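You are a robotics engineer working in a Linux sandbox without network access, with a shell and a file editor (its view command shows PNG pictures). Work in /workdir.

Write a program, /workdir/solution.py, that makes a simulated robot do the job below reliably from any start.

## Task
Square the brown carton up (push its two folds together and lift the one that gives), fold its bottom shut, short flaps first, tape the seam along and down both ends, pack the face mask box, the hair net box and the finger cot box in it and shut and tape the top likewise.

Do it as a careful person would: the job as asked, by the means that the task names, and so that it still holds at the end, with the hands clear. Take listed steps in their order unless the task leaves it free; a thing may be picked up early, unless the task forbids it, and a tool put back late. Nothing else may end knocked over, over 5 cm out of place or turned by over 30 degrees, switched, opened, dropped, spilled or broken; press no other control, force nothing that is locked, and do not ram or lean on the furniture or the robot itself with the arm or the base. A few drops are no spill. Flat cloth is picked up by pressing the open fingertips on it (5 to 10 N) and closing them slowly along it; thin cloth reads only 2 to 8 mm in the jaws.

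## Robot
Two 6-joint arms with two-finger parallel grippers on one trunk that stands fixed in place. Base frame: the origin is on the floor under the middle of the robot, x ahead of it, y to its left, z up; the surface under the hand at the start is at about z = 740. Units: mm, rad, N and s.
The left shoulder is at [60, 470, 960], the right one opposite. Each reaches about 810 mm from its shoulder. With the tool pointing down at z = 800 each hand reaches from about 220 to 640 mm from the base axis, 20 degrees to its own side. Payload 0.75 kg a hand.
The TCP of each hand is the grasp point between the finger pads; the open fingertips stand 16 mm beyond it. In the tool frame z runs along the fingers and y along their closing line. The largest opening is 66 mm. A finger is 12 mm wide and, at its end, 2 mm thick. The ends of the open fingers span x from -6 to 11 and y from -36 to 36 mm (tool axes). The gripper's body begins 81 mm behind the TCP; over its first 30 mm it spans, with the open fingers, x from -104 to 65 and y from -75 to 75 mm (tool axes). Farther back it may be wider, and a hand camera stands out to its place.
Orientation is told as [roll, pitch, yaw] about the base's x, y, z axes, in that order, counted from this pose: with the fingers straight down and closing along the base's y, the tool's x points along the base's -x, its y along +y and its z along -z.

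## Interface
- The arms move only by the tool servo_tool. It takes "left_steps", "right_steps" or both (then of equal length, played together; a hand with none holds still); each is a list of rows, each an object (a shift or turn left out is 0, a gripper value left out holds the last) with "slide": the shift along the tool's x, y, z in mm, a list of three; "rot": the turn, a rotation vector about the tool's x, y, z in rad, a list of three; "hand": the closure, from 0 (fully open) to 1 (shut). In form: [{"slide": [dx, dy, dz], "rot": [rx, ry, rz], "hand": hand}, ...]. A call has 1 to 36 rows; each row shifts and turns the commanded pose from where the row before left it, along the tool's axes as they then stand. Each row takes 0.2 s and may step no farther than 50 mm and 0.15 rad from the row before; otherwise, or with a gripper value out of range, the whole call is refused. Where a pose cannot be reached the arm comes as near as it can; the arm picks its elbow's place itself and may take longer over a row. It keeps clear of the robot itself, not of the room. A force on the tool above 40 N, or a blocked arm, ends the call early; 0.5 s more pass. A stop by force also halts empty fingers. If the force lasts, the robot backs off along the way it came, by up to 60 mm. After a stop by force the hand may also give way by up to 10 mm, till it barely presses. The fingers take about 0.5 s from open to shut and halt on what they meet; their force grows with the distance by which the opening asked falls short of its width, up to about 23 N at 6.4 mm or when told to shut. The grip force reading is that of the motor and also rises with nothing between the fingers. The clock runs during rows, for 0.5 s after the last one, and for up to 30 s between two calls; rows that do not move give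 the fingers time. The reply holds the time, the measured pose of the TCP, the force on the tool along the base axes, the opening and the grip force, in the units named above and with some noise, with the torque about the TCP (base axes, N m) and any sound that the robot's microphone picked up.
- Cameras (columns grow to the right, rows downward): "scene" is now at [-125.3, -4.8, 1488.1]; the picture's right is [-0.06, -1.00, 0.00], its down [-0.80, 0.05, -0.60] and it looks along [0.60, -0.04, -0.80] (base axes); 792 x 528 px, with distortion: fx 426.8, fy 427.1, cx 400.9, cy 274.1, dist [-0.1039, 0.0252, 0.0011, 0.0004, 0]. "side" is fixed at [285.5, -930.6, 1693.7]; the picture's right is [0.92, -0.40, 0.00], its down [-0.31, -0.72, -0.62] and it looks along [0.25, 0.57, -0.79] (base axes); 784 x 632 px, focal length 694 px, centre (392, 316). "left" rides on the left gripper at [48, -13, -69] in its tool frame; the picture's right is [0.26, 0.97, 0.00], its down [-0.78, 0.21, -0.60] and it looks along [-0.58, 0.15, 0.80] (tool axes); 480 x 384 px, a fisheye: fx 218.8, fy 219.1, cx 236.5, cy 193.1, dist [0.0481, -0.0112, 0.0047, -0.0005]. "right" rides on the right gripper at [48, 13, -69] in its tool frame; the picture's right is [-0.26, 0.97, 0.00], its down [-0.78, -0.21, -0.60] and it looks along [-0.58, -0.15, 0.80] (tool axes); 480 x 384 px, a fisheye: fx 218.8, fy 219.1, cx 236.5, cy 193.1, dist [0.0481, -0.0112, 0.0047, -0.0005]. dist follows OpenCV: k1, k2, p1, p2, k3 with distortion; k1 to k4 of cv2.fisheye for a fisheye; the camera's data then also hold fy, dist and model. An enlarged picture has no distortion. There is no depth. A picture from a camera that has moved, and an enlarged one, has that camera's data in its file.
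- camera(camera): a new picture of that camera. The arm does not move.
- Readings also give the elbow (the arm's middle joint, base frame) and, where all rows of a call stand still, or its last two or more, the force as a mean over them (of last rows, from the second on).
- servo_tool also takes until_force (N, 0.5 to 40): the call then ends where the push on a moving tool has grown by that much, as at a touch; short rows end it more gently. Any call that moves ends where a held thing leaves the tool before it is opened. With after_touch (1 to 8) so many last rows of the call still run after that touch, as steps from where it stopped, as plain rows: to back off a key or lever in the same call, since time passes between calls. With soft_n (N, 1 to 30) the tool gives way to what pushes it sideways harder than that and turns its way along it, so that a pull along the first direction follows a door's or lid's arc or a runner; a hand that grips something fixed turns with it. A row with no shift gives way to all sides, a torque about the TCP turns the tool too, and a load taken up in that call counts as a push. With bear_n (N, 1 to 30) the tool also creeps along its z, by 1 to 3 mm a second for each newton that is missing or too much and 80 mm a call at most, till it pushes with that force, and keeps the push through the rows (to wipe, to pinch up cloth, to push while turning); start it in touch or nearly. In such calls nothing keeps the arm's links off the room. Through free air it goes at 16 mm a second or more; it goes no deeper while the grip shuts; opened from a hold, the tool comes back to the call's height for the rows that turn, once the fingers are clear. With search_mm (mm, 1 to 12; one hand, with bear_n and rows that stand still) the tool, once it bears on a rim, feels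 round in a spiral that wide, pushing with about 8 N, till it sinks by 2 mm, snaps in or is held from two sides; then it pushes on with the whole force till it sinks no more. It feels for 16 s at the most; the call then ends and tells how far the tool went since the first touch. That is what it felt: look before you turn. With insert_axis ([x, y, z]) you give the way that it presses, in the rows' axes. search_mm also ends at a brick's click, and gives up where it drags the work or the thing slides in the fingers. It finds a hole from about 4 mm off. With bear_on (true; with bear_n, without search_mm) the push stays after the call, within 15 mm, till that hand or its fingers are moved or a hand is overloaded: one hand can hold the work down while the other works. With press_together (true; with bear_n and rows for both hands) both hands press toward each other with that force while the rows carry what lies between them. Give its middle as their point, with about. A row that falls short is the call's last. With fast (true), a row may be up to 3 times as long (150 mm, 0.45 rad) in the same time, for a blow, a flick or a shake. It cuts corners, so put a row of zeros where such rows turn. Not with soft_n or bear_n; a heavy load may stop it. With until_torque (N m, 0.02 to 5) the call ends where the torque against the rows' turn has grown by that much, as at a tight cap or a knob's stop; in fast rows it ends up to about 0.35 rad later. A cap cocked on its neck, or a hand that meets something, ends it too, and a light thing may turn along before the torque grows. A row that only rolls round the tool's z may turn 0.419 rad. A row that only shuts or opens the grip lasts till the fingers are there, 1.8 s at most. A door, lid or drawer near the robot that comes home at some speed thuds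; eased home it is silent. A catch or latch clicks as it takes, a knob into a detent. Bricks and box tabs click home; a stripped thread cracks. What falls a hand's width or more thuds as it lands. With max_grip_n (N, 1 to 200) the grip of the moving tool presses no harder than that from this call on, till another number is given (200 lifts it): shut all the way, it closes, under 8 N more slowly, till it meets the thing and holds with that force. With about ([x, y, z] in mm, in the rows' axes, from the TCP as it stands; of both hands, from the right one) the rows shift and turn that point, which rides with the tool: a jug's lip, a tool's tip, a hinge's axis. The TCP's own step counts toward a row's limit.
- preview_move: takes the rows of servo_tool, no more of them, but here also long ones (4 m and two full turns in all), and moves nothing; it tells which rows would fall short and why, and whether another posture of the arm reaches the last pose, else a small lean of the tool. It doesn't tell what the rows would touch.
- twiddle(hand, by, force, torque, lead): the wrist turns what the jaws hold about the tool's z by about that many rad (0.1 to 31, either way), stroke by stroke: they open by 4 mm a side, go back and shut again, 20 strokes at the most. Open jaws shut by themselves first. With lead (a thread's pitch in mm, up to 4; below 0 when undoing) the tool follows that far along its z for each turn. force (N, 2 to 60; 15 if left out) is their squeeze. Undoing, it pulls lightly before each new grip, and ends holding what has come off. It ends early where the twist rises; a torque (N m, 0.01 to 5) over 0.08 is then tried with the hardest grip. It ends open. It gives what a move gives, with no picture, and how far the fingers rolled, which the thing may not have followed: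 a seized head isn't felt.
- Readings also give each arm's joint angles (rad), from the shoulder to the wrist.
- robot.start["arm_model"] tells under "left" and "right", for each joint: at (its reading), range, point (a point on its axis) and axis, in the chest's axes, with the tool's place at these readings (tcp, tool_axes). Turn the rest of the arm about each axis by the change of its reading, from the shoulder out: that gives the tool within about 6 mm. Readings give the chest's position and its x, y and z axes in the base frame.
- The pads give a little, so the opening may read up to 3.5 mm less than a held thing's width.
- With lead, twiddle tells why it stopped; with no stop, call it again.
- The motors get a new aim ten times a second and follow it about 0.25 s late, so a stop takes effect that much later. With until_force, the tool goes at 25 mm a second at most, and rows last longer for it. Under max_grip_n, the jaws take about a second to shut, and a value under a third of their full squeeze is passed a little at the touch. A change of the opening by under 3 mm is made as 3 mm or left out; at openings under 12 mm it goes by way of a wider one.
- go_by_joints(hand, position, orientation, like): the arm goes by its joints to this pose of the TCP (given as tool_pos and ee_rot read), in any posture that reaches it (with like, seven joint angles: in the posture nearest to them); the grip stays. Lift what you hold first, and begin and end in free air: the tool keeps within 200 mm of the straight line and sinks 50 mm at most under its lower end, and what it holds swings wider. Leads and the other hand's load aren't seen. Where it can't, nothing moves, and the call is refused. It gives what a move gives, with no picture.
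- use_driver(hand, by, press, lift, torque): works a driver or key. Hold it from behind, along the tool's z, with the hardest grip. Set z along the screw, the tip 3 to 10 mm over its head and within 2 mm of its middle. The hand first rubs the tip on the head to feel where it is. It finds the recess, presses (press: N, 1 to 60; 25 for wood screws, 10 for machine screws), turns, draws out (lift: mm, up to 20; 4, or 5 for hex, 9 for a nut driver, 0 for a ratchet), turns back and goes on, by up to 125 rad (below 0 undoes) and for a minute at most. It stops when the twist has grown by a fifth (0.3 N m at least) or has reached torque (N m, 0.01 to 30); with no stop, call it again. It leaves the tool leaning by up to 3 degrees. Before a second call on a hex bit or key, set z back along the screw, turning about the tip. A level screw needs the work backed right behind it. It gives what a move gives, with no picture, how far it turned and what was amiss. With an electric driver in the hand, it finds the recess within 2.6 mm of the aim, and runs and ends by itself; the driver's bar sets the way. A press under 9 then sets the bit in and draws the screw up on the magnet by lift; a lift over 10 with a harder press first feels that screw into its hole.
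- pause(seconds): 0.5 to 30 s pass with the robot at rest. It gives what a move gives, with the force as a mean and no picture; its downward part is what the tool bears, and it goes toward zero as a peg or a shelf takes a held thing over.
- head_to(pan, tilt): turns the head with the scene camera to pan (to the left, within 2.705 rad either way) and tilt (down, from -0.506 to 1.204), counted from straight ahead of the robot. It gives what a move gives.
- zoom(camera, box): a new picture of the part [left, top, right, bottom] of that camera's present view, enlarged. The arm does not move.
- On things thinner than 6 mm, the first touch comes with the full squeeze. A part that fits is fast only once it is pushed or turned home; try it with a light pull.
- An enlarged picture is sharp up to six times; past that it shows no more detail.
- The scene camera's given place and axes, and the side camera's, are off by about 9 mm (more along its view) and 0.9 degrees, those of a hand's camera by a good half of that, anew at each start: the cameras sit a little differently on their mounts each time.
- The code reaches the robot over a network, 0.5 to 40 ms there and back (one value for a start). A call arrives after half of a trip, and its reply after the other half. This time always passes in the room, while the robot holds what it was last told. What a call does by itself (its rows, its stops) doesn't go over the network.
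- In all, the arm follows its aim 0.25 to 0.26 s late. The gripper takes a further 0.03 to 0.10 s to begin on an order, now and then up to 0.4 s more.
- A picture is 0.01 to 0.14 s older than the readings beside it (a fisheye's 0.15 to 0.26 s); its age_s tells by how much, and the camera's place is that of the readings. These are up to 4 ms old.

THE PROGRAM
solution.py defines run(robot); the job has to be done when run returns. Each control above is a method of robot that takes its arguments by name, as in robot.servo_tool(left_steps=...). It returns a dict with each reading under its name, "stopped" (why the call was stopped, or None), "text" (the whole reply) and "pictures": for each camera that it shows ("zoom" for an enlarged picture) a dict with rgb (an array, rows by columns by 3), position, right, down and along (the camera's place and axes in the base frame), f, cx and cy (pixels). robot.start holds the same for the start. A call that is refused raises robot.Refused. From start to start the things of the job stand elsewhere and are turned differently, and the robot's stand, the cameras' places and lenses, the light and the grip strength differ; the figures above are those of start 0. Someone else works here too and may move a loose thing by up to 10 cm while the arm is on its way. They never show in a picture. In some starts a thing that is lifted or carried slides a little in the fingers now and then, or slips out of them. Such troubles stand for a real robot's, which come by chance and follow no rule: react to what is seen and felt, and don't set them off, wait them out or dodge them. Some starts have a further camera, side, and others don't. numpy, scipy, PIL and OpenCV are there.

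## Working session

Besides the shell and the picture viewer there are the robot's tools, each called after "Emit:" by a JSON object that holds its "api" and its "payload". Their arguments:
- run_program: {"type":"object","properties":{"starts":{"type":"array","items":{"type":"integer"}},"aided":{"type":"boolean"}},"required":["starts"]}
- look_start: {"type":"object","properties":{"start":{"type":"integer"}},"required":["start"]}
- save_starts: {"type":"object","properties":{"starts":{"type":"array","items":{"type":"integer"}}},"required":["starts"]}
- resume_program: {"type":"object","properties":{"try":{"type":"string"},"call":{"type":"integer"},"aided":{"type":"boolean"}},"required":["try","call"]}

Start 0 reads:
t: 0.0
left_tool_pos: [305.5, 179.5, 1061.8]
left_ee_rot: [0.016, 0.014, -0.003]
left_wrist_force: [0.3, 0.5, -0.2]
left_ft_torque: [0.0, 0.0, -0.01]
left_grip_width: 65.9
left_grasp_force: 0.1
left_joint angles: [0.869, 0.084, 0.0, 1.461, 0.0, 1.618, 0.866]
left_elbow: [115.1, 405.0, 1254.1]
right_tool_pos: [276.6, -84.2, 1055.7]
right_ee_rot: [-0.018, 0.01, 0.007]
right_wrist_force: [-0.6, 0.3, -0.6]
right_ft_torque: [-0.02, 0.0, -0.01]
right_grip_width: 65.9
right_grasp_force: 0.1
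right_joint angles: [1.059, 0.309, 0.0, 1.169, 0.002, 1.684, 1.051]
right_elbow: [132.1, -340.8, 1228.1]
chest position: [-0.1, -0.0, 960.1]
chest axes: [[1.0, 0.0, 0.0], [0.0, 1.0, 0.0], [0.0, 0.0, 1.0]]
head pan, tilt: [-0.059, 0.923]
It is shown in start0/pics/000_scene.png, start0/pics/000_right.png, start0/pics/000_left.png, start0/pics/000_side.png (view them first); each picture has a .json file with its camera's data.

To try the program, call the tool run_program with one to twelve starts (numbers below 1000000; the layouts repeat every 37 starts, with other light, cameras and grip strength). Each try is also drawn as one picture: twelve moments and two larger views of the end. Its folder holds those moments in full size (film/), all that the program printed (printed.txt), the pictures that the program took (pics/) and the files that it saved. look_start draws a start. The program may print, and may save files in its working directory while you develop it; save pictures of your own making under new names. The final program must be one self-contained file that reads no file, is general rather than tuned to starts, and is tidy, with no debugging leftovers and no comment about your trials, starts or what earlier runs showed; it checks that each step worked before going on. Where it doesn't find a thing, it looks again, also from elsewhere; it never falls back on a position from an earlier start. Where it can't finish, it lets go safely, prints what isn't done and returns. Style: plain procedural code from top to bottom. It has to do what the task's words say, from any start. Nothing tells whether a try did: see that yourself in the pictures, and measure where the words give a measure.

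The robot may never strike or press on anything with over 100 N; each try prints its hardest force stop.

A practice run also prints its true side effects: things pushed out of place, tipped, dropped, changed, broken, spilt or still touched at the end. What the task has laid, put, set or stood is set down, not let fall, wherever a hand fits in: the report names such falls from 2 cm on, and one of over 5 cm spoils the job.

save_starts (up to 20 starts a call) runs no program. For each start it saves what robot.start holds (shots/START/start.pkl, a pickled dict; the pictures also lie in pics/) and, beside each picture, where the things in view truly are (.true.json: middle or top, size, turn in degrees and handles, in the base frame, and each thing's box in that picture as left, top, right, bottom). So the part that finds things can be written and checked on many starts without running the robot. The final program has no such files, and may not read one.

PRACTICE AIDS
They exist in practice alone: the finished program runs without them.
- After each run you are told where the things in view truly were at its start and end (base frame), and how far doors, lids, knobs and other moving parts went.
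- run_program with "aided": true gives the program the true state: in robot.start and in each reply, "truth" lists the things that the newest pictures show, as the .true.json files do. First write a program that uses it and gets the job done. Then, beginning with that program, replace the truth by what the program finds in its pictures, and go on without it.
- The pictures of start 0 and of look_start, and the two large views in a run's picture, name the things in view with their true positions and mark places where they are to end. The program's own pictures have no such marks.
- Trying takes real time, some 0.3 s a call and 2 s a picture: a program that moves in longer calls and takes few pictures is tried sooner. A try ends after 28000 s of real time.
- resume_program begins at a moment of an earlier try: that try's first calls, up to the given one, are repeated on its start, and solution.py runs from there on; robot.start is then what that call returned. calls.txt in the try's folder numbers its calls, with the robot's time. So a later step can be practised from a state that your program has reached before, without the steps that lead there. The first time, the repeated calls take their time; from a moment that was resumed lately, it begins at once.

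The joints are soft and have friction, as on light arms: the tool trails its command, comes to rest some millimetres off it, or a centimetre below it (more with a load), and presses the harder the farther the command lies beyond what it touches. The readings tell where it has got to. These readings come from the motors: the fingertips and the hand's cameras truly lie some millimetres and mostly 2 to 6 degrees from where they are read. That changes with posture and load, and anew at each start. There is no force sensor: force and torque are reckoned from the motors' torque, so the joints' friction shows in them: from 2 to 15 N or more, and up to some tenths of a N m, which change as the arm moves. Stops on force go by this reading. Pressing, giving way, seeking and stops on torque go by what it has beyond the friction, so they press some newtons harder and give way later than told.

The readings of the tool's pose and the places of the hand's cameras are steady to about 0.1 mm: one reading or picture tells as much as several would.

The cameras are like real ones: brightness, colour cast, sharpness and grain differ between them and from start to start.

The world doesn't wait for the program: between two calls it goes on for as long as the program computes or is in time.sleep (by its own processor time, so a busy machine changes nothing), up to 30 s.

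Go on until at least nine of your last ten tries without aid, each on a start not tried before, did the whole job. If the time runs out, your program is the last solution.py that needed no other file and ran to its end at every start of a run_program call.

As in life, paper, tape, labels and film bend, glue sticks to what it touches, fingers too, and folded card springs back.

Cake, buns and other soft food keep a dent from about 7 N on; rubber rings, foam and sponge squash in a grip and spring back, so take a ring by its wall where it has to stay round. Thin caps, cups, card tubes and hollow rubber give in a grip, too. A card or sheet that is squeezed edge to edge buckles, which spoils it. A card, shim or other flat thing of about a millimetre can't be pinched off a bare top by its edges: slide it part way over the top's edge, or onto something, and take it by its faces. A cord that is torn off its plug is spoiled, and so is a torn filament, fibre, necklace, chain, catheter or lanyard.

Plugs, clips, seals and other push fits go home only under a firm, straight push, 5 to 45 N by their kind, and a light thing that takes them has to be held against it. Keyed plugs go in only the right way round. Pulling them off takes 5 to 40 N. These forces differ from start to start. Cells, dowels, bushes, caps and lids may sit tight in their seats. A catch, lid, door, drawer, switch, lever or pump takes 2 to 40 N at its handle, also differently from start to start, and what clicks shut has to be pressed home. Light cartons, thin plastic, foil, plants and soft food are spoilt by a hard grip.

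```bash
cd /workdir; ls -laR . | head -60; nproc; free -g; python3 -c "import cv2, numpy, scipy; print(cv2.__version__, numpy.__version__, scipy.__version__)"
```

```text
.:
total 16
drwxr-xr-x  4 agent agent 4096 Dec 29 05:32 .
drwxr-xr-x 22 root  root  4096 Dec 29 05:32 ..
drwxr-xr-x  2 agent agent 4096 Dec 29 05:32 pics
drwxr-xr-x  3 agent agent 4096 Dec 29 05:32 start0

./pics:
total 8
drwxr-xr-x 2 agent agent 4096 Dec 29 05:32 .
drwxr-xr-x 4 agent agent 4096 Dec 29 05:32 ..

./start0:
total 12
drwxr-xr-x 3 agent agent 4096 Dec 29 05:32 .
drwxr-xr-x 4 agent agent 4096 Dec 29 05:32 ..
drwxr-xr-x 2 agent agent 4096 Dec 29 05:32 pics

./start0/pics:
total 1652
drwxr-xr-x 2 agent agent   4096 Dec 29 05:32 .
drwxr-xr-x 3 agent agent   4096 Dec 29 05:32 ..
-rw-r--r-- 1 agent agent    273 Jan  1  1970 000_left.json
-rw-r--r-- 1 agent agent 254161 Jan  1  1970 000_left.png
-rw-r--r-- 1 agent agent    274 Jan  1  1970 000_right.json
-rw-r--r-- 1 agent agent 277262 Jan  1  1970 000_right.png
-rw-r--r-- 1 agent agent    275 Jan  1  1970 000_scene.json
-rw-r--r-- 1 agent agent 497906 Jan  1  1970 000_scene.png
-rw-r--r-- 1 agent agent    197 Jan  1  1970 000_side.json
-rw-r--r-- 1 agent agent 630775 Jan  1  1970 000_side.png
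2
               total        used        free      shared  buff/cache   available
Mem:               3           0           3           0           0           3
Swap:              0           0           0
4.12.0 2.3.5 1.16.1
```

View /workdir/start0/pics/000_scene.png

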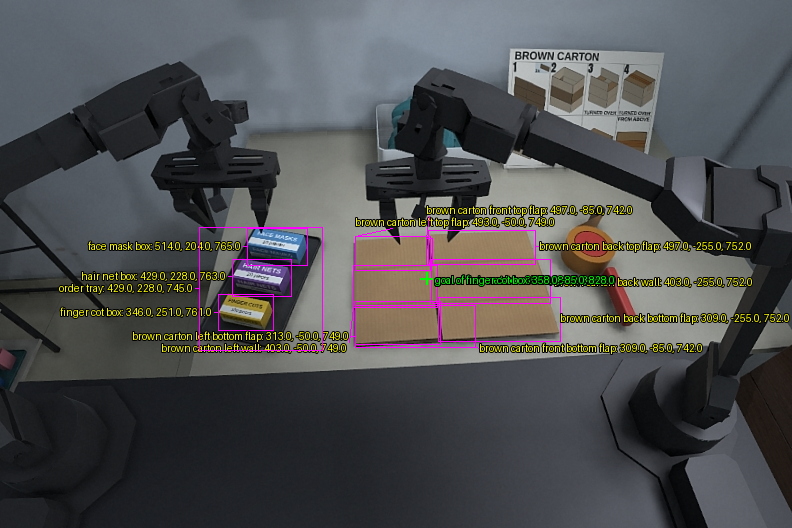

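View /workdir/start0/pics/000_side.png

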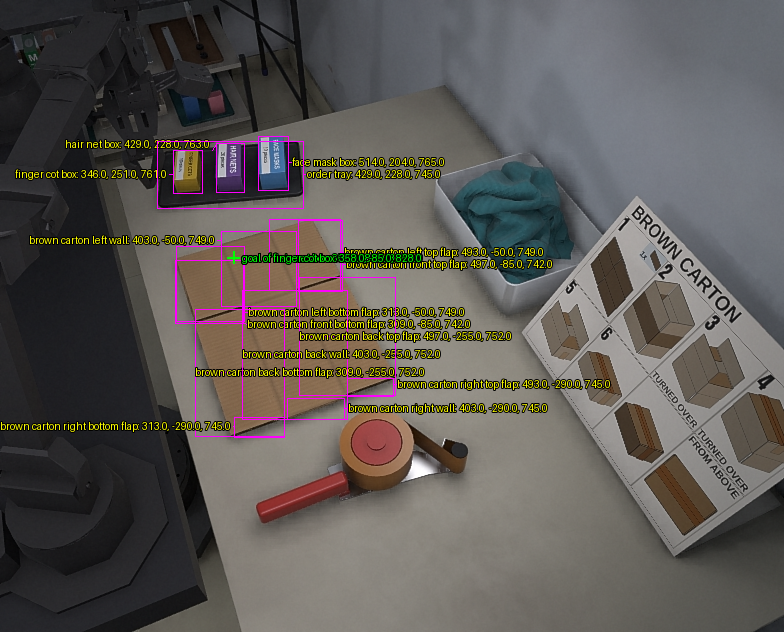

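View /workdir/start0/pics/000_left.png

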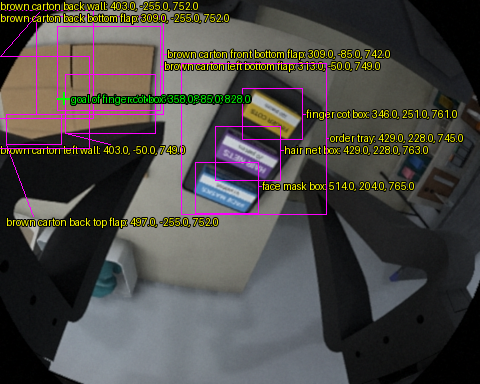

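View /workdir/start0/pics/000_right.png

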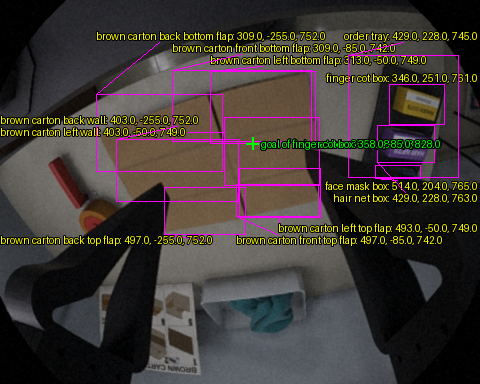

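Emit:
{"api": "save_starts", "payload": {"starts": [0,1,2,3,4,5,6,7,8,9,10,11,12,13,14,15,16,17,18,19]}}

```text
shots/0: start.pkl, pics/000_scene.true.json, pics/000_right.true.json, pics/000_left.true.json, pics/000_side.true.json
shots/1: start.pkl, pics/000_scene.true.json, pics/000_right.true.json, pics/000_left.true.json, pics/000_side.true.json
shots/2: start.pkl, pics/000_scene.true.json, pics/000_right.true.json, pics/000_left.true.json, pics/000_side.true.json
shots/3: start.pkl, pics/000_scene.true.json, pics/000_right.true.json, pics/000_left.true.json, pics/000_side.true.json
shots/4: start.pkl, pics/000_scene.true.json, pics/000_right.true.json, pics/000_left.true.json, pics/000_side.true.json
shots/5: start.pkl, pics/000_scene.true.json, pics/000_right.true.json, pics/000_left.true.json, pics/000_side.true.json
shots/6: start.pkl, pics/000_scene.true.json, pics/000_right.true.json, pics/000_left.true.json, pics/000_side.true.json
shots/7: start.pkl, pics/000_scene.true.json, pics/000_right.true.json, pics/000_left.true.json, pics/000_side.true.json
shots/8: start.pkl, pics/000_scene.true.json, pics/000_right.true.json, pics/000_left.true.json, pics/000_side.true.json
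shots/9: start.pkl, pics/000_scene.true.json, pics/000_right.true.json, pics/000_left.true.json, pics/000_side.true.json
shots/10: start.pkl, pics/000_scene.true.json, pics/000_right.true.json, pics/000_left.true.json, pics/000_side.true.json
shots/11: start.pkl, pics/000_scene.true.json, pics/000_right.true.json, pics/000_left.true.json, pics/000_side.true.json
shots/12: start.pkl, pics/000_scene.true.json, pics/000_right.true.json, pics/000_left.true.json, pics/000_side.true.json
shots/13: start.pkl, pics/000_scene.true.json, pics/000_right.true.json, pics/000_left.true.json, pics/000_side.true.json
shots/14: start.pkl, pics/000_scene.true.json, pics/000_right.true.json, pics/000_left.true.json, pics/000_side.true.json
shots/15: start.pkl, pics/000_scene.true.json, pics/000_right.true.json, pics/000_left.true.json, pics/000_side.true.json
shots/16: start.pkl, pics/000_scene.true.json, pics/000_right.true.json, pics/000_left.true.json, pics/000_side.true.json
shots/17: start.pkl, pics/000_scene.true.json, pics/000_right.true.json, pics/000_left.true.json, pics/000_side.true.json
shots/18: start.pkl, pics/000_scene.true.json, pics/000_right.true.json, pics/000_left.true.json, pics/000_side.true.json
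shots/19: start.pkl, pics/000_scene.true.json, pics/000_right.true.json, pics/000_left.true.json, pics/000_side.true.json
```

```bash
cd /workdir; cat start0/pics/*.json; ls; ls shots | head -30; ls -R shots/0
```

```text
{"position": [257.9, 166.7, 1132.1], "right": [-0.2534, 0.9672, 0.0195], "down": [0.7843, 0.1935, 0.5894], "along": [0.5662, 0.1648, -0.8076], "f": 218.8, "cx": 236.5, "cy": 193.1, "fy": 219.1, "dist": [0.0481, -0.0112, 0.0047, -0.0005], "model": "fisheye", "age_s": 0.155}{"position": [229.6, -71.0, 1125.2], "right": [0.2493, 0.9682, -0.0198], "down": [0.7836, -0.1896, 0.5916], "along": [0.5691, -0.163, -0.8059], "f": 218.8, "cx": 236.5, "cy": 193.1, "fy": 219.1, "dist": [0.0481, -0.0112, 0.0047, -0.0005], "model": "fisheye", "age_s": 0.217}{"position": [-125.3, -4.8, 1488.1], "right": [-0.0586, -0.9983, 0.0], "down": [-0.7964, 0.0467, -0.6029], "along": [0.6019, -0.0353, -0.7978], "f": 426.8, "cx": 400.9, "cy": 274.1, "fy": 427.1, "dist": [-0.1039, 0.0252, 0.0011, 0.0004, 0], "model": "radial", "age_s": 0.017}{"position": [285.5, -930.6, 1693.7], "right": [0.9176, -0.3976, 0.0], "down": [-0.3128, -0.7218, -0.6174], "along": [0.2455, 0.5665, -0.7867], "f": 693.7, "cx": 392.0, "cy": 316.0, "age_s": 0.032}pics
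shots
start0
0
1
10
11
12
13
14
15
16
17
18
19
2
3
4
5
6
7
8
9
shots/0:
pics
start.pkl

shots/0/pics:
000_left.json
000_left.png
000_left.true.json
000_right.json
000_right.png
000_right.true.json
000_scene.json
000_scene.png
000_scene.true.json
000_side.json
000_side.png
000_side.true.json
```

Emit:
{"api": "save_starts", "payload": {"starts": [20,21,22,23,24,25,26,27,28,29,30,31,32,33,34,35,36]}}

```text
shots/20: start.pkl, pics/000_scene.true.json, pics/000_right.true.json, pics/000_left.true.json, pics/000_side.true.json
shots/21: start.pkl, pics/000_scene.true.json, pics/000_right.true.json, pics/000_left.true.json, pics/000_side.true.json
shots/22: start.pkl, pics/000_scene.true.json, pics/000_right.true.json, pics/000_left.true.json, pics/000_side.true.json
shots/23: start.pkl, pics/000_scene.true.json, pics/000_right.true.json, pics/000_left.true.json, pics/000_side.true.json
shots/24: start.pkl, pics/000_scene.true.json, pics/000_right.true.json, pics/000_left.true.json, pics/000_side.true.json
shots/25: start.pkl, pics/000_scene.true.json, pics/000_right.true.json, pics/000_left.true.json, pics/000_side.true.json
shots/26: start.pkl, pics/000_scene.true.json, pics/000_right.true.json, pics/000_left.true.json, pics/000_side.true.json
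shots/27: start.pkl, pics/000_scene.true.json, pics/000_right.true.json, pics/000_left.true.json, pics/000_side.true.json
shots/28: start.pkl, pics/000_scene.true.json, pics/000_right.true.json, pics/000_left.true.json, pics/000_side.true.json
shots/29: start.pkl, pics/000_scene.true.json, pics/000_right.true.json, pics/000_left.true.json, pics/000_side.true.json
shots/30: start.pkl, pics/000_scene.true.json, pics/000_right.true.json, pics/000_left.true.json, pics/000_side.true.json
shots/31: start.pkl, pics/000_scene.true.json, pics/000_right.true.json, pics/000_left.true.json, pics/000_side.true.json
shots/32: start.pkl, pics/000_scene.true.json, pics/000_right.true.json, pics/000_left.true.json, pics/000_side.true.json
shots/33: start.pkl, pics/000_scene.true.json, pics/000_right.true.json, pics/000_left.true.json, pics/000_side.true.json
shots/34: start.pkl, pics/000_scene.true.json, pics/000_right.true.json, pics/000_left.true.json, pics/000_side.true.json
shots/35: start.pkl, pics/000_scene.true.json, pics/000_right.true.json, pics/000_left.true.json, pics/000_side.true.json
shots/36: start.pkl, pics/000_scene.true.json, pics/000_right.true.json, pics/000_left.true.json, pics/000_side.true.json
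```

```bash
cd /workdir; python3 -c "
import pickle,json
s=pickle.load(open('shots/0/start.pkl','rb'))
for k,v in s.items():
    if k=='pictures': 
        for c,p in v.items(): print(c,{a:(b if a!='rgb' else b.shape) for a,b in p.items()})
    else: print(k,':',v)
"; cat shots/0/pics/000_side.true.json
```

```text
stopped : None
text : t: 0.0
left_tool_pos: [305.5, 179.5, 1061.8]
left_ee_rot: [0.016, 0.014, -0.003]
left_wrist_force: [0.3, 0.5, -0.2]
left_ft_torque: [0.0, 0.0, -0.01]
left_grip_width: 65.9
left_grasp_force: 0.1
left_joint angles: [0.869, 0.084, 0.0, 1.461, 0.0, 1.618, 0.866]
left_elbow: [115.1, 405.0, 1254.1]
right_tool_pos: [276.6, -84.2, 1055.7]
right_ee_rot: [-0.018, 0.01, 0.007]
right_wrist_force: [-0.6, 0.3, -0.6]
right_ft_torque: [-0.02, 0.0, -0.01]
right_grip_width: 65.9
right_grasp_force: 0.1
right_joint angles: [1.059, 0.309, 0.0, 1.169, 0.002, 1.684, 1.051]
right_elbow: [132.1, -340.8, 1228.1]
chest position: [-0.1, -0.0, 960.1]
chest axes: [[1.0, 0.0, 0.0], [0.0, 1.0, 0.0], [0.0, 0.0, 1.0]]
head pan, tilt: [-0.059, 0.923]
t : 0.0
left_tool_pos : [305.5, 179.5, 1061.8]
left_ee_rot : [0.016, 0.014, -0.003]
left_wrist_force : [0.3, 0.5, -0.2]
left_ft_torque : [0.0, 0.0, -0.01]
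left_grip_width : 65.9
left_grasp_force : 0.1
left_joint angles : [0.869, 0.084, 0.0, 1.461, 0.0, 1.618, 0.866]
left_elbow : [115.1, 405.0, 1254.1]
right_tool_pos : [276.6, -84.2, 1055.7]
right_ee_rot : [-0.018, 0.01, 0.007]
right_wrist_force : [-0.6, 0.3, -0.6]
right_ft_torque : [-0.02, 0.0, -0.01]
right_grip_width : 65.9
right_grasp_force : 0.1
right_joint angles : [1.059, 0.309, 0.0, 1.169, 0.002, 1.684, 1.051]
right_elbow : [132.1, -340.8, 1228.1]
chest position : [-0.1, -0.0, 960.1]
chest axes : [[1.0, 0.0, 0.0], [0.0, 1.0, 0.0], [0.0, 0.0, 1.0]]
head pan, tilt : [-0.059, 0.923]
scene {'position': array([-125.3,   -4.8, 1488.1]), 'right': array([-0.0586, -0.9983,  0.    ]), 'down': array([-0.7964,  0.0467, -0.6029]), 'along': array([ 0.6019, -0.0353, -0.7978]), 'f': 426.8, 'cx': 400.9, 'cy': 274.1, 'fy': 427.1, 'dist': array([-0.1039,  0.0252,  0.0011,  0.0004,  0.    ]), 'model': 'radial', 'age_s': 0.017, 'rgb': (528, 792, 3)}
right {'position': array([ 229.6,  -71. , 1125.2]), 'right': array([ 0.2493,  0.9682, -0.0198]), 'down': array([ 0.7836, -0.1896,  0.5916]), 'along': array([ 0.5691, -0.163 , -0.8059]), 'f': 218.8, 'cx': 236.5, 'cy': 193.1, 'fy': 219.1, 'dist': array([ 0.0481, -0.0112,  0.0047, -0.0005]), 'model': 'fisheye', 'age_s': 0.217, 'rgb': (384, 480, 3)}
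left {'position': array([ 257.9,  166.7, 1132.1]), 'right': array([-0.2534,  0.9672,  0.0195]), 'down': array([0.7843, 0.1935, 0.5894]), 'along': array([ 0.5662,  0.1648, -0.8076]), 'f': 218.8, 'cx': 236.5, 'cy': 193.1, 'fy': 219.1, 'dist': array([ 0.0481, -0.0112,  0.0047, -0.0005]), 'model': 'fisheye', 'age_s': 0.155, 'rgb': (384, 480, 3)}
side {'position': array([ 285.5, -930.6, 1693.7]), 'right': array([ 0.9176, -0.3976,  0.    ]), 'down': array([-0.3128, -0.7218, -0.6174]), 'along': array([ 0.2455,  0.5665, -0.7867]), 'f': 693.7, 'cx': 392.0, 'cy': 316.0, 'age_s': 0.032, 'rgb': (632, 784, 3)}
arm_model : {'left': {'at': [0.86917, 0.08412, 0.0, 1.46067, 0.00035, 1.61809, 0.86551], 'range': [[-3.05433, 3.05433], [-1.81514, 1.22173], [0.0, 0.0], [0.03491, 3.10669], [-3.05433, 3.05433], [-1.8326, 2.19911], [-3.05433, 3.05433]], 'point': [[60.0, 470.0, -48.0], [60.0, 470.0, 0.0], [60.0, 470.0, 0.0], [114.6, 405.4, 293.9], [243.6, 252.7, 299.1], [308.2, 176.3, 301.7], [306.7, 178.0, 197.0]], 'axis': [[0.0, 0.0, -1.0], [0.7638, 0.6455, 0.0], [0.0, 0.0, 0.0], [0.7638, 0.6455, 0.0], [-0.6452, 0.7635, -0.0259], [0.7638, 0.6454, -0.0003], [0.014, -0.016, 0.9998]], 'slides': [False, False, False, False, False, False, False], 'tcp': [305.4, 179.6, 102.0], 'tool_axes': [[-0.9999, 0.0028, 0.0132], [0.003, 0.9999, 0.016], [-0.0132, 0.016, -0.9998]]}, 'right': {'at': [1.05889, 0.3091, 0.0, 1.16885, 0.00087, 1.68494, 1.05156], 'range': [[-3.05433, 3.05433], [-1.81514, 1.22173], [0.0, 0.0], [0.03491, 3.10669], [-3.05433, 3.05433], [-1.8326, 2.19911], [-3.05433, 3.05433]], 'point': [[60.0, -470.0, -48.1], [60.0, -470.0, 0.0], [60.0, -470.0, 0.0], [132.5, -341.0, 267.7], [230.0, -167.4, 286.2], [278.8, -80.6, 295.5], [277.6, -82.5, 190.8]], 'axis': [[0.0, 0.0, 1.0], [-0.8718, 0.4898, 0.0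], [0.0, 0.0, 0.0], [-0.8718, 0.4898, 0.0], [0.4877, 0.8681, 0.0927], [-0.8719, 0.4898, 0.0009], [-0.0113, -0.0182, -0.9998]], 'slides': [False, False, False, False, False, False, False], 'tcp': [276.6, -84.2, 95.8], 'tool_axes': [[-0.9999, -0.0066, 0.0106], [-0.0068, 0.9998, -0.0181], [-0.0105, -0.0182, -0.9998]]}}
{"time_s": 0.0, "things": [{"name": "face mask box", "centre": [514.0, 204.0, 765.0], "size": [115.0, 52.0, 42.0], "yaw": -106.0, "tilt": 0, "foot_top_z": [744.0, 786.0], "box": [258, 136, 288, 190]}, {"name": "brown carton inside", "top": [358.0, -85.0, 828.0], "size": [228.0, 158.0], "yaw": -90.0}, {"name": "hair net box", "centre": [429.0, 228.0, 763.0], "size": [105.0, 50.0, 38.0], "yaw": -106.0, "tilt": 0, "foot_top_z": [744.0, 782.0], "box": [216, 143, 244, 192]}, {"name": "finger cot box", "centre": [346.0, 251.0, 761.0], "size": [90.0, 46.0, 34.0], "yaw": -106.0, "tilt": 0, "foot_top_z": [744.0, 778.0], "box": [173, 150, 202, 193]}, {"name": "brown carton left bottom flap", "centre": [313.0, -50.0, 749.0], "handles": [[278.0, -77.0, 750.0]], "moves": "turns", "axis": [0.0, -1.0, 0.03], "pivot": [356.0, -50.0, 749.0], "now": 0.0, "shut_open": [90.0, 0.0], "box": [176, 246, 244, 321]}, {"name": "brown carton front bottom flap", "centre": [309.0, -85.0, 742.0], "handles": [[274.0, -46.0, 742.0]], "moves": "turns", "axis": [0.0, 1.0, 0.0], "pivot": [352.0, -85.0, 742.0], "now": 0.0, "shut_open": [90.0, 0.0], "box": [175, 260, 243, 323]}, {"name": "brown carton left wall", "centre": [403.0, -50.0, 749.0], "moves": "turns", "axis": [-1.0, 0.0, 0.0], "pivot": [403.0, -135.0, 750.0], "now": 2.0, "shut_open": [90.0, 0.0], "box": [221, 231, 296, 306]}, {"name": "order tray", "centre": [429.0, 228.0, 745.0], "size": [170.0, 290.0, 11.0], "yaw": -106.0, "tilt": 0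, "foot_top_z": [740.0, 751.0], "box": [157, 141, 303, 208]}, {"name": "brown carton back bottom flap", "centre": [309.0, -255.0, 752.0], "handles": [[274.0, -294.0, 752.0]], "moves": "turns", "axis": [0.0, -1.0, 0.0], "pivot": [352.0, -255.0, 752.0], "now": 0.0, "shut_open": [90.0, 0.0], "box": [195, 309, 284, 436]}, {"name": "brown carton back wall", "centre": [403.0, -255.0, 752.0], "moves": "turns", "axis": [-1.0, 0.0, 0.0], "pivot": [403.0, -375.0, 750.0], "now": 178.0, "shut_open": [90.0, 0.0], "box": [242, 290, 347, 419]}, {"name": "brown carton right bottom flap", "centre": [313.0, -290.0, 745.0], "handles": [[278.0, -263.0, 744.0]], "moves": "turns", "axis": [0.0, 1.0, -0.03], "pivot": [356.0, -290.0, 745.0], "now": -0.0, "shut_open": [90.0, 0.0], "box": [234, 417, 284, 437]}, {"name": "brown carton left top flap", "centre": [493.0, -50.0, 749.0], "handles": [[528.0, -50.0, 749.0]], "moves": "turns", "axis": [0.0, 1.0, -0.03], "pivot": [450.0, -50.0, 749.0], "now": 0.0, "shut_open": [90.0, 0.0], "box": [269, 219, 340, 290]}, {"name": "brown carton front top flap", "centre": [497.0, -85.0, 742.0], "handles": [[532.0, -85.0, 742.0]], "moves": "turns", "axis": [0.0, -1.0, 0.0], "pivot": [454.0, -85.0, 742.0], "now": 0.0, "shut_open": [90.0, 0.0], "box": [298, 220, 342, 291]}, {"name": "brown carton right wall", "centre": [403.0, -290.0, 745.0], "moves": "turns", "axis": [-1.0, 0.0, 0.0], "pivot": [403.0, -205.0, 743.0], "now": 2.0, "shut_open": [90.0, 0.0], "box": [287, 398, 344, 419]}, {"name": "brown carton back top flap", "centre": [497.0, -255.0, 752.0], "handles": [[532.0, -255.0, 752.0]], "moves": "turns", "axis": [0.0, 1.0, 0.0], "pivot": [454.0, -255.0, 752.0], "now": 0.0, "shut_open": [90.0, 0.0], "box": [299, 277, 395, 395]}, {"name": "brown carton right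 top flap", "centre": [493.0, -290.0, 745.0], "handles": [[528.0, -290.0, 745.0]], "moves": "turns", "axis": [0.0, -1.0, 0.03], "pivot": [450.0, -290.0, 745.0], "now": -0.0, "shut_open": [90.0, 0.0], "box": [347, 378, 393, 396]}]}
```

```bash
cd /workdir; mkdir -p tools view; cat > tools/mont.py <<'E'
import sys, cv2, numpy as np
def mont(files, cols, scale, out, labels=None):
    ims=[]
    for i,f in enumerate(files):
        im=cv2.imread(f) if isinstance(f,str) else f
        if im is None: im=np.zeros((100,100,3),np.uint8)
        im=cv2.resize(im,None,fx=scale,fy=scale,interpolation=cv2.INTER_AREA if scale<1 else cv2.INTER_CUBIC)
        lab=labels[i] if labels else (f if isinstance(f,str) else str(i))
        cv2.putText(im,lab[-40:],(3,14),0,0.45,(0,255,255),1)
        ims.append(im)
    h=max(i.shape[0] for i in ims); w=max(i.shape[1] for i in ims)
    rows=(len(ims)+cols-1)//cols
    M=np.zeros((rows*h,cols*w,3),np.uint8)
    for k,i in enumerate(ims):
        M[(k//cols)*h:(k//cols)*h+i.shape[0],(k%cols)*w:(k%cols)*w+i.shape[1]]=i
    cv2.imwrite(out,M)
if __name__=='__main__':
    mont(sys.argv[4:],int(sys.argv[2]),float(sys.argv[3]),sys.argv[1])
E
python3 tools/mont.py view/m.png 4 0.6 $(for i in $(seq 0 15); do echo shots/$i/pics/000_scene.png; done)
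python3 - <<'E'
import json,pickle,os
for i in range(37):
    s=pickle.load(open(f'shots/{i}/start.pkl','rb'))
    th={}
    for c in s['pictures']:
        for t in json.load(open(f'shots/{i}/pics/000_{c}.true.json'))['things']: th[t['name']]=t
    g=lambda n,k: th.get(n,{}).get(k)
    print(i,list(s['pictures'])[3:], 'inside',g('brown carton inside','top'),g('brown carton inside','size'),g('brown carton inside','yaw'),'tray',g('order tray','centre'),g('order tray','yaw'),'mask',g('face mask box','size'),g('face mask box','yaw'),'L',g('brown carton left wall','pivot'),g('brown carton left wall','now'), set(th)-set(n for n in th if 'carton' in n or 'box' in n or 'tray' in n))
E
```

```text
0 ['side'] inside [358.0, -85.0, 828.0] [228.0, 158.0] -90.0 tray [429.0, 228.0, 745.0] -106.0 mask [115.0, 52.0, 42.0] -106.0 L [403.0, -135.0, 750.0] 2.0 set()
1 ['side'] inside [352.0, -273.0, 828.0] [228.0, 158.0] -41.0 tray [411.0, 92.0, 745.0] -126.0 mask [115.0, 52.0, 42.0] -126.0 L [419.0, -272.0, 750.0] 2.0 {'red tape gun'}
2 ['side'] inside [397.0, -50.0, 828.0] [228.0, 158.0] -85.0 tray [526.0, 223.0, 745.0] -104.0 mask [115.0, 52.0, 42.0] -104.0 L [446.0, -97.0, 750.0] 2.0 set()
3 ['side'] inside [216.0, -128.0, 828.0] [228.0, 158.0] -85.0 tray [384.0, 213.0, 745.0] 109.0 mask [115.0, 52.0, 42.0] 109.0 L [265.0, -174.0, 750.0] 2.0 {'red tape gun'}
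4 ['side'] inside [490.0, -204.0, 828.0] [228.0, 158.0] -88.0 tray None None mask [115.0, 52.0, 42.0] -93.0 L [536.0, -252.0, 750.0] 2.0 {'red tape gun'}
5 ['side'] inside [469.0, -238.0, 828.0] [228.0, 158.0] -108.0 tray [480.0, 58.0, 745.0] 93.0 mask [115.0, 52.0, 42.0] 93.0 L [496.0, -299.0, 750.0] 2.0 set()
6 ['side'] inside [322.0, -181.0, 828.0] [228.0, 158.0] -79.0 tray [431.0, 139.0, 745.0] 66.0 mask [115.0, 52.0, 42.0] 66.0 L [376.0, -221.0, 750.0] 2.0 {'red tape gun'}
7 ['side'] inside [308.0, -185.0, 828.0] [228.0, 158.0] -90.0 tray [447.0, 94.0, 745.0] -101.0 mask [115.0, 52.0, 42.0] -101.0 L [353.0, -235.0, 750.0] 2.0 set()
8 ['side'] inside [373.0, -103.0, 828.0] [228.0, 158.0] -96.0 tray [484.0, 133.0, 745.0] -93.0 mask [115.0, 52.0, 42.0] -93.0 L [413.0, -157.0, 750.0] 2.0 {'red tape gun'}
9 ['side'] inside [308.0, -135.0, 828.0] [228.0, 158.0] -90.0 tray [340.0, 183.0, 745.0] 87.0 mask [115.0, 52.0, 42.0] 87.0 L [353.0, -185.0, 750.0] 2.0 {'red tape gun'}
10 ['side'] inside [396.0, -313.0, 828.0] [228.0, 158.0] -39.0 tray None None mask [115.0, 52.0, 42.0] 95.0 L [462.0, -310.0, 750.0] 2.0 {'red tape gun'}
11 ['side'] inside [308.0, -135.0, 828.0] [228.0, 158.0] -90.0 tray [440.0, 151.0, 745.0] -90.0 mask [115.0, 52.0, 42.0] -90.0 L [353.0, -185.0, 750.0] 2.0 set()
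12 ['side'] inside [506.0, -188.0, 828.0] [228.0, 158.0] -103.0 tray [544.0, 95.0, 745.0] 110.0 mask [115.0, 52.0, 42.0] 110.0 L [538.0, -246.0, 750.0] 2.0 set()
13 ['side'] inside [412.0, -187.0, 828.0] [228.0, 158.0] -69.0 tray [387.0, 162.0, 745.0] -100.0 mask [115.0, 52.0, 42.0] -100.0 L [472.0, -217.0, 750.0] 2.0 set()
14 ['side'] inside [399.0, -128.0, 828.0] [228.0, 158.0] -90.0 tray [460.0, 156.0, 745.0] 106.0 mask [115.0, 52.0, 42.0] 106.0 L [444.0, -178.0, 750.0] 2.0 set()
15 ['side'] inside [412.0, -127.0, 828.0] [228.0, 158.0] -78.0 tray [478.0, 209.0, 745.0] -91.0 mask [115.0, 52.0, 42.0] -91.0 L [466.0, -167.0, 750.0] 2.0 set()
16 ['side'] inside [347.0, -218.0, 828.0] [228.0, 158.0] -62.0 tray [387.0, 93.0, 745.0] -106.0 mask [115.0, 52.0, 42.0] -106.0 L [410.0, -240.0, 750.0] 2.0 {'red tape gun'}
17 ['side'] inside [346.0, -277.0, 828.0] [228.0, 158.0] -75.0 tray [458.0, 43.0, 745.0] -177.0 mask [115.0, 52.0, 42.0] -177.0 L [402.0, -313.0, 750.0] 2.0 {'red tape gun'}
18 ['side'] inside [364.0, -132.0, 828.0] [228.0, 158.0] -78.0 tray [465.0, 177.0, 745.0] 84.0 mask [115.0, 52.0, 42.0] 84.0 L [418.0, -171.0, 750.0] 2.0 {'red tape gun'}
19 ['side'] inside [446.0, -188.0, 828.0] [228.0, 158.0] -99.0 tray [566.0, 99.0, 745.0] -57.0 mask [115.0, 52.0, 42.0] -57.0 L [481.0, -245.0, 750.0] 2.0 set()
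20 ['side'] inside [308.0, -135.0, 828.0] [228.0, 158.0] -90.0 tray [471.0, 169.0, 745.0] 96.0 mask [115.0, 52.0, 42.0] 96.0 L [353.0, -185.0, 750.0] 2.0 {'red tape gun'}
21 ['side'] inside [410.0, -53.0, 828.0] [228.0, 158.0] -97.0 tray [564.0, 178.0, 745.0] 86.0 mask [115.0, 52.0, 42.0] 86.0 L [447.0, -108.0, 750.0] 2.0 set()
22 ['side'] inside [308.0, -135.0, 828.0] [228.0, 158.0] -90.0 tray [406.0, 176.0, 745.0] -107.0 mask [115.0, 52.0, 42.0] -107.0 L [353.0, -185.0, 750.0] 2.0 set()
23 ['side'] inside [431.0, -190.0, 828.0] [228.0, 158.0] -84.0 tray [496.0, 90.0, 745.0] 89.0 mask [115.0, 52.0, 42.0] 89.0 L [481.0, -235.0, 750.0] 2.0 {'red tape gun'}
24 ['side'] inside [399.0, -160.0, 828.0] [228.0, 158.0] -87.0 tray [536.0, 151.0, 745.0] 107.0 mask [115.0, 52.0, 42.0] 107.0 L [445.0, -208.0, 750.0] 2.0 {'red tape gun'}
25 ['side'] inside [335.0, -130.0, 828.0] [228.0, 158.0] 10.0 tray [354.0, 261.0, 745.0] 99.0 mask [115.0, 52.0, 42.0] 99.0 L [377.0, -77.0, 750.0] 2.0 set()
26 ['side'] inside [367.0, -150.0, 828.0] [228.0, 158.0] -72.0 tray [513.0, 108.0, 745.0] 94.0 mask [115.0, 52.0, 42.0] 94.0 L [425.0, -184.0, 750.0] 2.0 {'red tape gun'}
27 ['side'] inside [348.0, -195.0, 828.0] [228.0, 158.0] -55.0 tray [402.0, 151.0, 745.0] 66.0 mask [115.0, 52.0, 42.0] 66.0 L [413.0, -210.0, 750.0] 2.0 set()
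28 ['side'] inside [386.0, -133.0, 828.0] [228.0, 158.0] -78.0 tray None None mask [115.0, 52.0, 42.0] 90.0 L [440.0, -172.0, 750.0] 2.0 set()
29 ['side'] inside [301.0, -47.0, 828.0] [228.0, 158.0] -102.0 tray [333.0, 229.0, 745.0] 91.0 mask [115.0, 52.0, 42.0] 91.0 L [335.0, -105.0, 750.0] 2.0 set()
30 ['side'] inside [312.0, -65.0, 828.0] [228.0, 158.0] -87.0 tray None None mask [115.0, 52.0, 42.0] 120.0 L [359.0, -113.0, 750.0] 2.0 set()
31 ['side'] inside [361.0, -202.0, 828.0] [228.0, 158.0] -116.0 tray [435.0, 84.0, 745.0] -76.0 mask [115.0, 52.0, 42.0] -76.0 L [378.0, -266.0, 750.0] 2.0 set()
32 ['side'] inside [292.0, -174.0, 828.0] [228.0, 158.0] -100.0 tray [445.0, 96.0, 745.0] -98.0 mask [115.0, 52.0, 42.0] -98.0 L [327.0, -231.0, 750.0] 2.0 {'red tape gun'}
33 ['side'] inside [458.0, -185.0, 828.0] [228.0, 158.0] -90.0 tray [503.0, 75.0, 745.0] -90.0 mask [115.0, 52.0, 42.0] -90.0 L [503.0, -235.0, 750.0] 2.0 {'red tape gun'}
34 ['side'] inside [331.0, -172.0, 828.0] [228.0, 158.0] -91.0 tray None None mask [115.0, 52.0, 42.0] -86.0 L [375.0, -223.0, 750.0] 2.0 set()
35 ['side'] inside [288.0, -83.0, 828.0] [228.0, 158.0] -72.0 tray [288.0, 247.0, 745.0] 1.0 mask [115.0, 52.0, 42.0] 1.0 L [346.0, -117.0, 750.0] 2.0 set()
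36 ['side'] inside [308.0, -185.0, 828.0] [228.0, 158.0] -90.0 tray [484.0, 126.0, 745.0] 75.0 mask [115.0, 52.0, 42.0] 75.0 L [353.0, -235.0, 750.0] 2.0 {'laundry tub', 'red tape gun', 'teal t-shirt'}
```

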